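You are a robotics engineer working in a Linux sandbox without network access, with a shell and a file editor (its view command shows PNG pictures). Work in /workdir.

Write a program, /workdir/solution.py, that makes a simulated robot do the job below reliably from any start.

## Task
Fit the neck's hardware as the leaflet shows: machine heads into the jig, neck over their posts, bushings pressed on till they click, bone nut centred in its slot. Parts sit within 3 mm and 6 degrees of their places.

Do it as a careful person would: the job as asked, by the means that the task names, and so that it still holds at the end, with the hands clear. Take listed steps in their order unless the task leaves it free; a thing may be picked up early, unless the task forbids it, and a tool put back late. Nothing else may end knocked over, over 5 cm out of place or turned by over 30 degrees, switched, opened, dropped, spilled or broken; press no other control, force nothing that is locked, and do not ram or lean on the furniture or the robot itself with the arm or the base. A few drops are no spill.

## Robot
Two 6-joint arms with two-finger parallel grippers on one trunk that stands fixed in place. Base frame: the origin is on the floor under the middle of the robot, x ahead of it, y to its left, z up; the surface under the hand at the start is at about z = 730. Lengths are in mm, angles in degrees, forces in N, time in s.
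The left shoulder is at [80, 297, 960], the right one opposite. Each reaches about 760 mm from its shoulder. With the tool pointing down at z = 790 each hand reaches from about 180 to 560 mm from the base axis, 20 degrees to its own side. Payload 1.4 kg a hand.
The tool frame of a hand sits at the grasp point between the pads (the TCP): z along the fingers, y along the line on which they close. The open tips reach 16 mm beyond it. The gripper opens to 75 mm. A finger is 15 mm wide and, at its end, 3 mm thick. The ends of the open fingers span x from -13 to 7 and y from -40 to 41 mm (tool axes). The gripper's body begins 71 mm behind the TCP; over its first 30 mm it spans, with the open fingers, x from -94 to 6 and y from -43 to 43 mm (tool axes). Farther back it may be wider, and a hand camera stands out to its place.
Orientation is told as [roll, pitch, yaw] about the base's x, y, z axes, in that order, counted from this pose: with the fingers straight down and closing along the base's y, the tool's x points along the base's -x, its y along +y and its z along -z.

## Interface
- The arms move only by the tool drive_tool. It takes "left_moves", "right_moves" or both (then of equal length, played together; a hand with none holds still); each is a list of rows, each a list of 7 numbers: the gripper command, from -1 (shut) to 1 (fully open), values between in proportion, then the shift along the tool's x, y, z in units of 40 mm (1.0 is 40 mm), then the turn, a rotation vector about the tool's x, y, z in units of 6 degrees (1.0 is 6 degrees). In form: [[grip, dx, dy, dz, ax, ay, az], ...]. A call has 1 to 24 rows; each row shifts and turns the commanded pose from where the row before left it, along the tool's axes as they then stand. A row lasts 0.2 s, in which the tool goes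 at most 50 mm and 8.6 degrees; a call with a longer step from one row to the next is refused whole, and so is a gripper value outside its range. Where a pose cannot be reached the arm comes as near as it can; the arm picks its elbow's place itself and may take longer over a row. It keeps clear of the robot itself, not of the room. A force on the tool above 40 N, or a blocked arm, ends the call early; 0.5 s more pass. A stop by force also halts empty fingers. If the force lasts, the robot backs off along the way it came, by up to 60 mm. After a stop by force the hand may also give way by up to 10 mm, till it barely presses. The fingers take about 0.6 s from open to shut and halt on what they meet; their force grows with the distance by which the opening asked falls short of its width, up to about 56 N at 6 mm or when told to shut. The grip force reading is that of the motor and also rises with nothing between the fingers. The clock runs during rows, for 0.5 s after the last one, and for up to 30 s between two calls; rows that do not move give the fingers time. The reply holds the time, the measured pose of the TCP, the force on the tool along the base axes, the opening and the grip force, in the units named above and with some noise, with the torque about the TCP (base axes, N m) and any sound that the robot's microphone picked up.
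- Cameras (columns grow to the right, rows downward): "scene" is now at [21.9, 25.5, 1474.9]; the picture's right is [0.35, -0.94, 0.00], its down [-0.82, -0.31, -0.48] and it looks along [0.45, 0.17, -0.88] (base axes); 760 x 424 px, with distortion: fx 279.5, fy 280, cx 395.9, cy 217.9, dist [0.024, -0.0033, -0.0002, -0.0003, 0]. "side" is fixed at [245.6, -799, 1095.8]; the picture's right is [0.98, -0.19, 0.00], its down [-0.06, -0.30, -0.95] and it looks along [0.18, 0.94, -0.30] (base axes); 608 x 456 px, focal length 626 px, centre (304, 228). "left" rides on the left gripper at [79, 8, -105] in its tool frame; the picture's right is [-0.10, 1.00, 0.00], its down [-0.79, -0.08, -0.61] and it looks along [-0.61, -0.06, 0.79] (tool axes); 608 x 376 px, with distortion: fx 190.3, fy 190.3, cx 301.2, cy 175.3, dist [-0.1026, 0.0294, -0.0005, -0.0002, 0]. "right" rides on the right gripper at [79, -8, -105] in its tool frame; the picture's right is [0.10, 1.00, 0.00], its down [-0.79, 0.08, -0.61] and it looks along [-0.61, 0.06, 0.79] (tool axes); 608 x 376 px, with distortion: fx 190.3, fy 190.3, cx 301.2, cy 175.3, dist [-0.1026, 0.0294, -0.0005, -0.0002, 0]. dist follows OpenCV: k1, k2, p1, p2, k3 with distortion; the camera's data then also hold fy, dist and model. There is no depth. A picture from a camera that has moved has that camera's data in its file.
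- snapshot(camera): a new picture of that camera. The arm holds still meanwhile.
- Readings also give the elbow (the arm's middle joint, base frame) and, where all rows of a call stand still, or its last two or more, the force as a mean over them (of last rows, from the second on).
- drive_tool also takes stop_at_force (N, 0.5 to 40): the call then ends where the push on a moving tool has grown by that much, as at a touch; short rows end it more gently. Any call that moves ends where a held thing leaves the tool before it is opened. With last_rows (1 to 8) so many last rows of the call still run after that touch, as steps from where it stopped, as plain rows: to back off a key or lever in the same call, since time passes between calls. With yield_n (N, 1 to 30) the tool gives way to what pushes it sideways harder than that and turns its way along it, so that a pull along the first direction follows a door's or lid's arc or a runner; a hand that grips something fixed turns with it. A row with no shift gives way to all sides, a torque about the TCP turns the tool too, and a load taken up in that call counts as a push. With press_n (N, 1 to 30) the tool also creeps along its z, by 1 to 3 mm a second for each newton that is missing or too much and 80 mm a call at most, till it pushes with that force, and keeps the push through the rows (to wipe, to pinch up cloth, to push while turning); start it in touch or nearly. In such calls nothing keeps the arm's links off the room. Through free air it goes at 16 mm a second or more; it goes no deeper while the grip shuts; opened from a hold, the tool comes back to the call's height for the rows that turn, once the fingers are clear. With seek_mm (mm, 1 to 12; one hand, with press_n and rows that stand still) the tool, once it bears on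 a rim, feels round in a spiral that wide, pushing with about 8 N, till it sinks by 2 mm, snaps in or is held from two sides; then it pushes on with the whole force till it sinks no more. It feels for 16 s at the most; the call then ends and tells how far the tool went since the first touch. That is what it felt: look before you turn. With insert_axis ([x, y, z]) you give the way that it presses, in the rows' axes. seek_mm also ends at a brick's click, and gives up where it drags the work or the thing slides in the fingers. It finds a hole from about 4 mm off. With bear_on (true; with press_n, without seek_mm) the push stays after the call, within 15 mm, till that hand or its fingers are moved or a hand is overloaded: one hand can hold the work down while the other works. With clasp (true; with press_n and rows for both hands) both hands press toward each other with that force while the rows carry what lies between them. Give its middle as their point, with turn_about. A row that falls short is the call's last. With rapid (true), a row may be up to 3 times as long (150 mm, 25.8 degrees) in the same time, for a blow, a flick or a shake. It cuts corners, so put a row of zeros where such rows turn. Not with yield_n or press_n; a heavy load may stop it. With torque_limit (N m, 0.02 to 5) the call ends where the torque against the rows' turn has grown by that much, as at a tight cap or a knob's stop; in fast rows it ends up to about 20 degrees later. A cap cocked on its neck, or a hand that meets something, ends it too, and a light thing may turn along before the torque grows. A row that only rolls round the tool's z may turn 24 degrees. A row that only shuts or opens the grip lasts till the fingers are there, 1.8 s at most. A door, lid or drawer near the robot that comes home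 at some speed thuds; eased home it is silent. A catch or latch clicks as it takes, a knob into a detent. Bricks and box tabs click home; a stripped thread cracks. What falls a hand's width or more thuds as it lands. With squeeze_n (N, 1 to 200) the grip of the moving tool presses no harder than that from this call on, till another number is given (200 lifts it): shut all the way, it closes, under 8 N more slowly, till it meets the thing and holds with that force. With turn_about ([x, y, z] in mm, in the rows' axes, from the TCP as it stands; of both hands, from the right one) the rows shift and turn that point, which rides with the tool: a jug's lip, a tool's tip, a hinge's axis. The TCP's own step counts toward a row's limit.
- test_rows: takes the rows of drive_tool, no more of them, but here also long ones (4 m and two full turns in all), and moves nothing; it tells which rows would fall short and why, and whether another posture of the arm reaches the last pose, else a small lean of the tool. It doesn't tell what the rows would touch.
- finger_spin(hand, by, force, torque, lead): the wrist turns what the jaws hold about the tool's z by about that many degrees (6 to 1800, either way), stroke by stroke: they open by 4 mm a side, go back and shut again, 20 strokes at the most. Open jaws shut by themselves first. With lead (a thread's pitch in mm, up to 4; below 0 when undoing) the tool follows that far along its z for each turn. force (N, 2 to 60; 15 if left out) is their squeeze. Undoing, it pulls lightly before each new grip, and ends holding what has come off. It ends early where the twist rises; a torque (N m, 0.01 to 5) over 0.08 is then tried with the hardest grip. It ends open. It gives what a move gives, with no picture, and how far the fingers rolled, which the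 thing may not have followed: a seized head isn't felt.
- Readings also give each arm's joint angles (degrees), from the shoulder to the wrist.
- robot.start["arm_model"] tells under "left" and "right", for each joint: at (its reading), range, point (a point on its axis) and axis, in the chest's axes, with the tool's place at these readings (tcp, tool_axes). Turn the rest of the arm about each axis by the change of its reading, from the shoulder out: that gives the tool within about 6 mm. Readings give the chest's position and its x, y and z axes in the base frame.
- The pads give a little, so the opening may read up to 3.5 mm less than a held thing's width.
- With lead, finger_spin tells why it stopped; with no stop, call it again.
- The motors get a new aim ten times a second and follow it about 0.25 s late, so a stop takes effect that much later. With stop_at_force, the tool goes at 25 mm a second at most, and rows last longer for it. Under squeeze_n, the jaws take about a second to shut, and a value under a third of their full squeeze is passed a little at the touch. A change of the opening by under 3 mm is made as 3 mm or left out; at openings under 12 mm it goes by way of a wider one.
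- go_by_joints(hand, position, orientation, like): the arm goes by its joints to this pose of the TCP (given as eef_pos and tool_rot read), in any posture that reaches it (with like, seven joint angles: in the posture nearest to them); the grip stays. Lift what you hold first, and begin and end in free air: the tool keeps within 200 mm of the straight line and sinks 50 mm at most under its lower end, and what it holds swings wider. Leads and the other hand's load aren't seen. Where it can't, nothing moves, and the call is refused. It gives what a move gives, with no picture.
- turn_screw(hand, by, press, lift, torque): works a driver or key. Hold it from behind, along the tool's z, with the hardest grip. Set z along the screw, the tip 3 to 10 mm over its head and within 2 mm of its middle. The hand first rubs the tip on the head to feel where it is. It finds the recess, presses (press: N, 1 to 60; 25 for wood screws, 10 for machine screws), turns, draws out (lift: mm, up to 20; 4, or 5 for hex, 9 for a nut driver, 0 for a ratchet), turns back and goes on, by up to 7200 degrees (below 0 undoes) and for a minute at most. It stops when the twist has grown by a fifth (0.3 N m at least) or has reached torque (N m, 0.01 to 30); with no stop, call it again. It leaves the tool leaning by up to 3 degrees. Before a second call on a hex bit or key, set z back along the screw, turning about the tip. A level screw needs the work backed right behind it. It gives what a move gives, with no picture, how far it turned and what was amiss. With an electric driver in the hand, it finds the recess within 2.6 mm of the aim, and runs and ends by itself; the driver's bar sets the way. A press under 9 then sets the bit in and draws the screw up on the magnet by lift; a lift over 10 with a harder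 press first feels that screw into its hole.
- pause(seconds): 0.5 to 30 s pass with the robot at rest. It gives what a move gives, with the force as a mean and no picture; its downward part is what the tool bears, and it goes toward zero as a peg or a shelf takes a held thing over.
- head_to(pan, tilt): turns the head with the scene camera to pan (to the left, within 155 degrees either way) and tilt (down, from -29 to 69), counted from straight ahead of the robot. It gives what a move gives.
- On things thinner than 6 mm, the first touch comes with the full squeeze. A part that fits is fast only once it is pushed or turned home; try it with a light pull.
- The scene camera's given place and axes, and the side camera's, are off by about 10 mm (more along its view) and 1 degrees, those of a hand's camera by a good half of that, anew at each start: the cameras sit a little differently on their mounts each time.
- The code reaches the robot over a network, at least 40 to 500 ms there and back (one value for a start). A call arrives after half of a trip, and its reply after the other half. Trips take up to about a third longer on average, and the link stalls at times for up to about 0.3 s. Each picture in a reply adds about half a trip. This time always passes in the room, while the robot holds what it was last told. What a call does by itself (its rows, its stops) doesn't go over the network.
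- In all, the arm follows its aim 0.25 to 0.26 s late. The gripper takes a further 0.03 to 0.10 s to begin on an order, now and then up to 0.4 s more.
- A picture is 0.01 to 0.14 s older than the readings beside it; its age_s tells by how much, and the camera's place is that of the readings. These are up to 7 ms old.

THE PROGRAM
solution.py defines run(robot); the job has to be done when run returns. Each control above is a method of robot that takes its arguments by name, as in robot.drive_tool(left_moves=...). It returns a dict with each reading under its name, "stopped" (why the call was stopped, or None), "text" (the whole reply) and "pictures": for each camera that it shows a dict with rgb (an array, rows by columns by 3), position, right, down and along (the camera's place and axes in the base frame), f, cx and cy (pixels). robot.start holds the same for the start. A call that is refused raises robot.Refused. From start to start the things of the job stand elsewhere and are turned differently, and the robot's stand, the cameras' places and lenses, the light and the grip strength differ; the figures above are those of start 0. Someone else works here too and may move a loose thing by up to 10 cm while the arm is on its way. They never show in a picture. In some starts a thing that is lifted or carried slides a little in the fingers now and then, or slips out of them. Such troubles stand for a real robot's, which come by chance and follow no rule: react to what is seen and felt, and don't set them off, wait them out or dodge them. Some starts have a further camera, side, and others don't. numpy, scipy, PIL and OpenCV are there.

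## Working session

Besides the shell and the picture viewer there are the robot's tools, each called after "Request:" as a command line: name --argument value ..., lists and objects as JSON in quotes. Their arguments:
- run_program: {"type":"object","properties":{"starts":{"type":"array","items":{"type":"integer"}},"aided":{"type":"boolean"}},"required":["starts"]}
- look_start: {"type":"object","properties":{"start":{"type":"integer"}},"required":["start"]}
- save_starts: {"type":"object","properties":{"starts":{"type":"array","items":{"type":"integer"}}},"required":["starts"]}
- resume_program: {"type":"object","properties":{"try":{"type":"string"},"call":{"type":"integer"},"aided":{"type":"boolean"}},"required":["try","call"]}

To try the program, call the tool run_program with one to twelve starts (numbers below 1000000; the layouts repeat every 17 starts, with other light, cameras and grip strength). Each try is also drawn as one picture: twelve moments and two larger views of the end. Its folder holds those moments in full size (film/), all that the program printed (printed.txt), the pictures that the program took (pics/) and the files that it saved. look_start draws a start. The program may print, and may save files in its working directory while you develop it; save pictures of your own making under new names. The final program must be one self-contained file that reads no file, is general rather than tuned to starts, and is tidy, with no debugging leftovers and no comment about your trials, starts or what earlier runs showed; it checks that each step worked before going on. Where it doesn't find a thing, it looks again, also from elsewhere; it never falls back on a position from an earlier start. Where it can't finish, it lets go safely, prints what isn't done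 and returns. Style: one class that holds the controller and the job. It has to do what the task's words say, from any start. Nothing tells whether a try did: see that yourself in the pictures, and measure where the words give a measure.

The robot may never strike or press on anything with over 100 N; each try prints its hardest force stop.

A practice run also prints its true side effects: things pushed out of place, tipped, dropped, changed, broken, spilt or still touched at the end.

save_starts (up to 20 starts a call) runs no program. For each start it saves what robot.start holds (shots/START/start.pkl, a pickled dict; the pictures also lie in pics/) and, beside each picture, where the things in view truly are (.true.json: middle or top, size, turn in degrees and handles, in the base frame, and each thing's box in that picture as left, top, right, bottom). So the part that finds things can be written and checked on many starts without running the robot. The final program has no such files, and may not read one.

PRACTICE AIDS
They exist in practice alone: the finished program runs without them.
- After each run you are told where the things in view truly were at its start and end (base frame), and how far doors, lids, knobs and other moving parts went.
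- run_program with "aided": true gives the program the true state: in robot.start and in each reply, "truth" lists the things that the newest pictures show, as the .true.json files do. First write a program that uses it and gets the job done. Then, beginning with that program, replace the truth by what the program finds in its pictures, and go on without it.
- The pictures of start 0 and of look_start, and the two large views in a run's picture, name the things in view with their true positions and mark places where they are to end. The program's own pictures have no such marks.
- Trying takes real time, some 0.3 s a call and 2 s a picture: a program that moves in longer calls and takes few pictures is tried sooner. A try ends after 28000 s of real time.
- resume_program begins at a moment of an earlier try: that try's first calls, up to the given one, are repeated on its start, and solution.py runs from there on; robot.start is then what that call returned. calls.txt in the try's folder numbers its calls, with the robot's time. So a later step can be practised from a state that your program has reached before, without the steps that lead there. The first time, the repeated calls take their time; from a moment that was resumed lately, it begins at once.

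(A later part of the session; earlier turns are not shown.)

View /workdir/v/d.png

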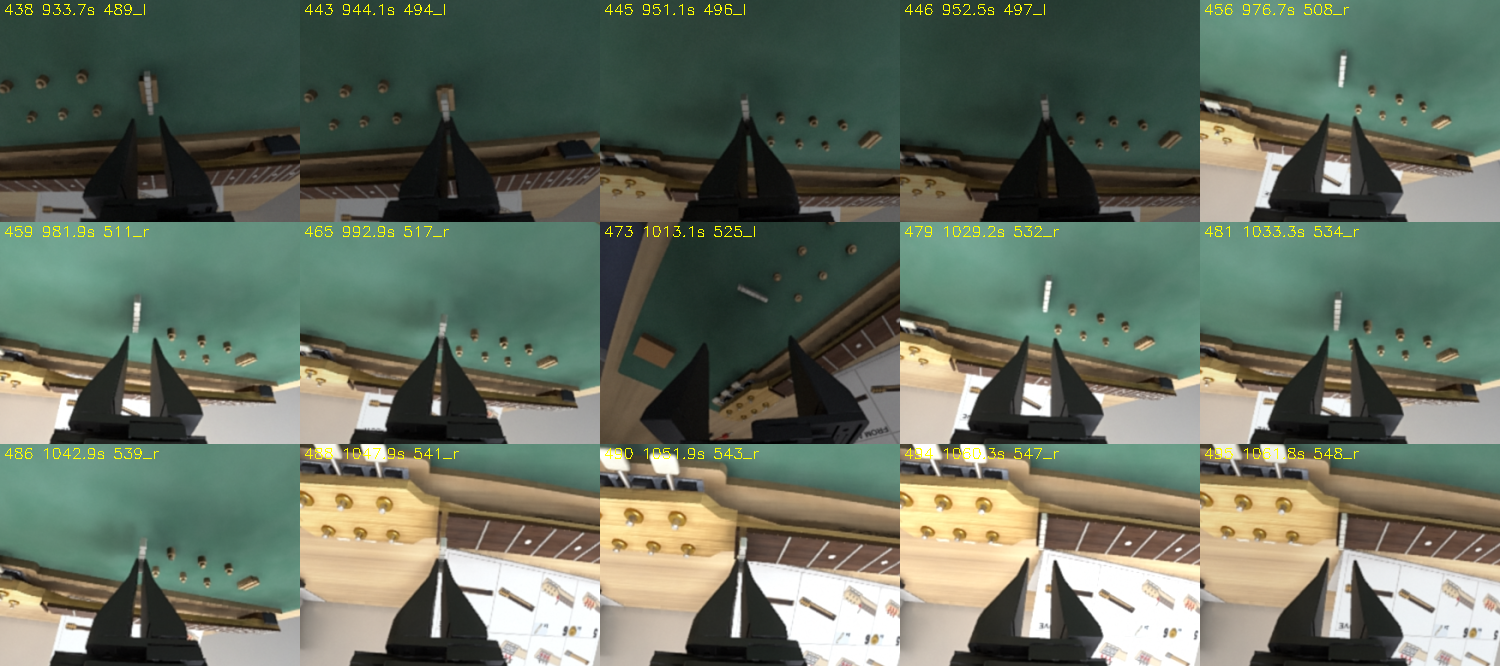

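View /workdir/v/c.png

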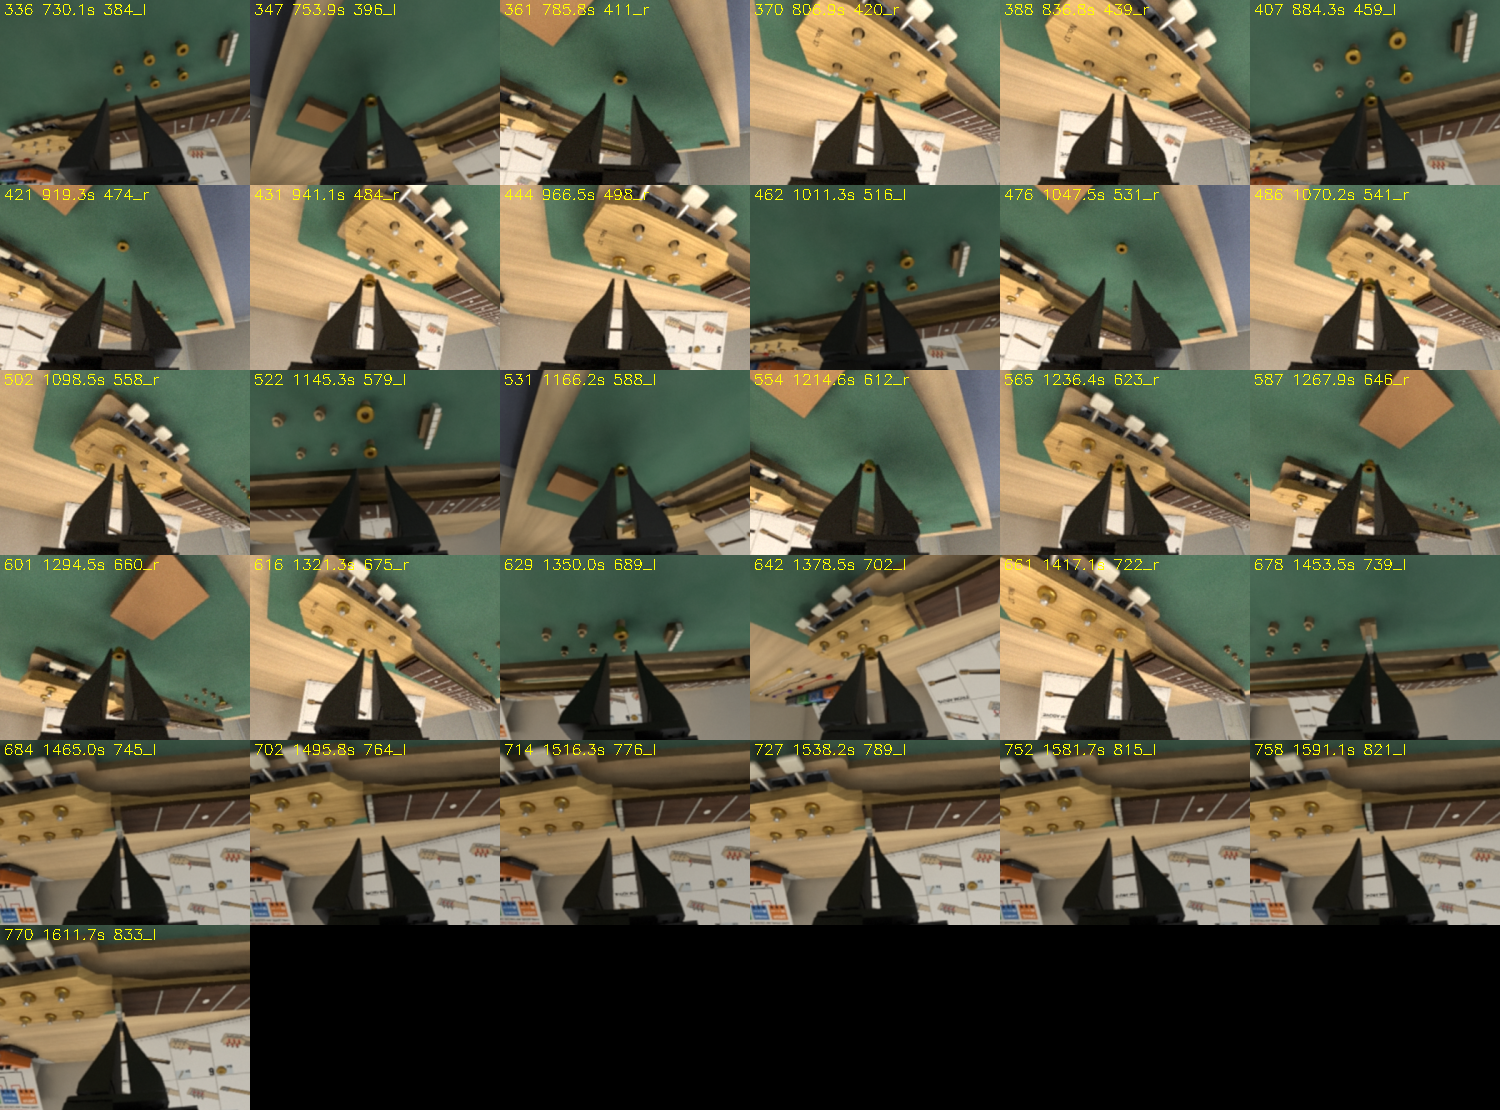

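```bash
cd /workdir; cmp solution.py runs/067_start194/solution.py && echo "tested file is the final file"; grep -n "^import\|^from\|^class\|^def run" solution.py; grep -n "print(" solution.py; grep -niE "trial|start [0-9]|debug|earlier run|truth|imwrite|np\.save|np\.load|pickle|\bopen\(" solution.py; sed -n 1,22p solution.py; tail -30 solution.py
```

```text
tested file is the final file
8:from types import SimpleNamespace
10:import cv2
11:import numpy as np
12:from scipy.spatial import ConvexHull
13:from scipy.spatial.transform import Rotation
639:class Job:
1970:def run(robot):
1964:                print("While clearing away:", trouble)
1967:                print("Not done: a %s is not fitted." % part.name)
1975:        print("Giving up:", trouble)
"""Fits the hardware of a guitar neck: machine heads, neck, bushings and nut.

Every thing is a set of convex solids whose edges are matched to the pictures. One Kalman filter
holds the places of all things together with the errors of the arms and cameras. The arms are
commanded joint by joint, with their friction and softness allowed for.
Lengths are in mm and forces in N; poses are 4 x 4 matrices, or arrays of them.
"""
from types import SimpleNamespace

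import cv2
import numpy as np
from scipy.spatial import ConvexHull
from scipy.spatial.transform import Rotation

DEG = np.pi / 180
ALONG, UP = np.eye(3)[1:]
SKEW = np.cross(np.eye(3)[:, None], np.eye(3)).transpose(0, 2, 1)


# ------------------------------------------------------------------ rigid motions

def turn(vector):
            self.persist(self.draw_jig_near)
        self.fit_heads()
        if self.neck.seat is None:
            self.persist(self.fit_neck)
            for head in self.heads:
                self.doubt(head, SEATED[HEAD.name])
        for head in sorted(self.heads, key=lambda head: -head.local[0, 3]):
            self.persist(lambda: self.fit_bushing(head))
        if self.nut.seat is None:
            self.persist(lambda: self.carry_on(self.nut, self.neck, NUT_SEAT))

    def finish(self):
        """Lets go of everything, takes the hands away, and prints what is not done."""
        for step in (self.empty_hands, self.empty_hands, *(lambda hand=hand: self.park(hand) for hand in self.hands)):
            try:
                step()
            except (RuntimeError, self.robot.Refused) as trouble:
                print("While clearing away:", trouble)
        for part in self.parts:
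            if part.seat is None or part.kind is BUSHING and not part.clicked:
                print("Not done: a %s is not fitted." % part.name)


def run(robot):
    job = Job(robot)
    try:
        job.work()
    except (RuntimeError, LookupError, robot.Refused) as trouble:
        print("Giving up:", trouble)
    job.finish()
```

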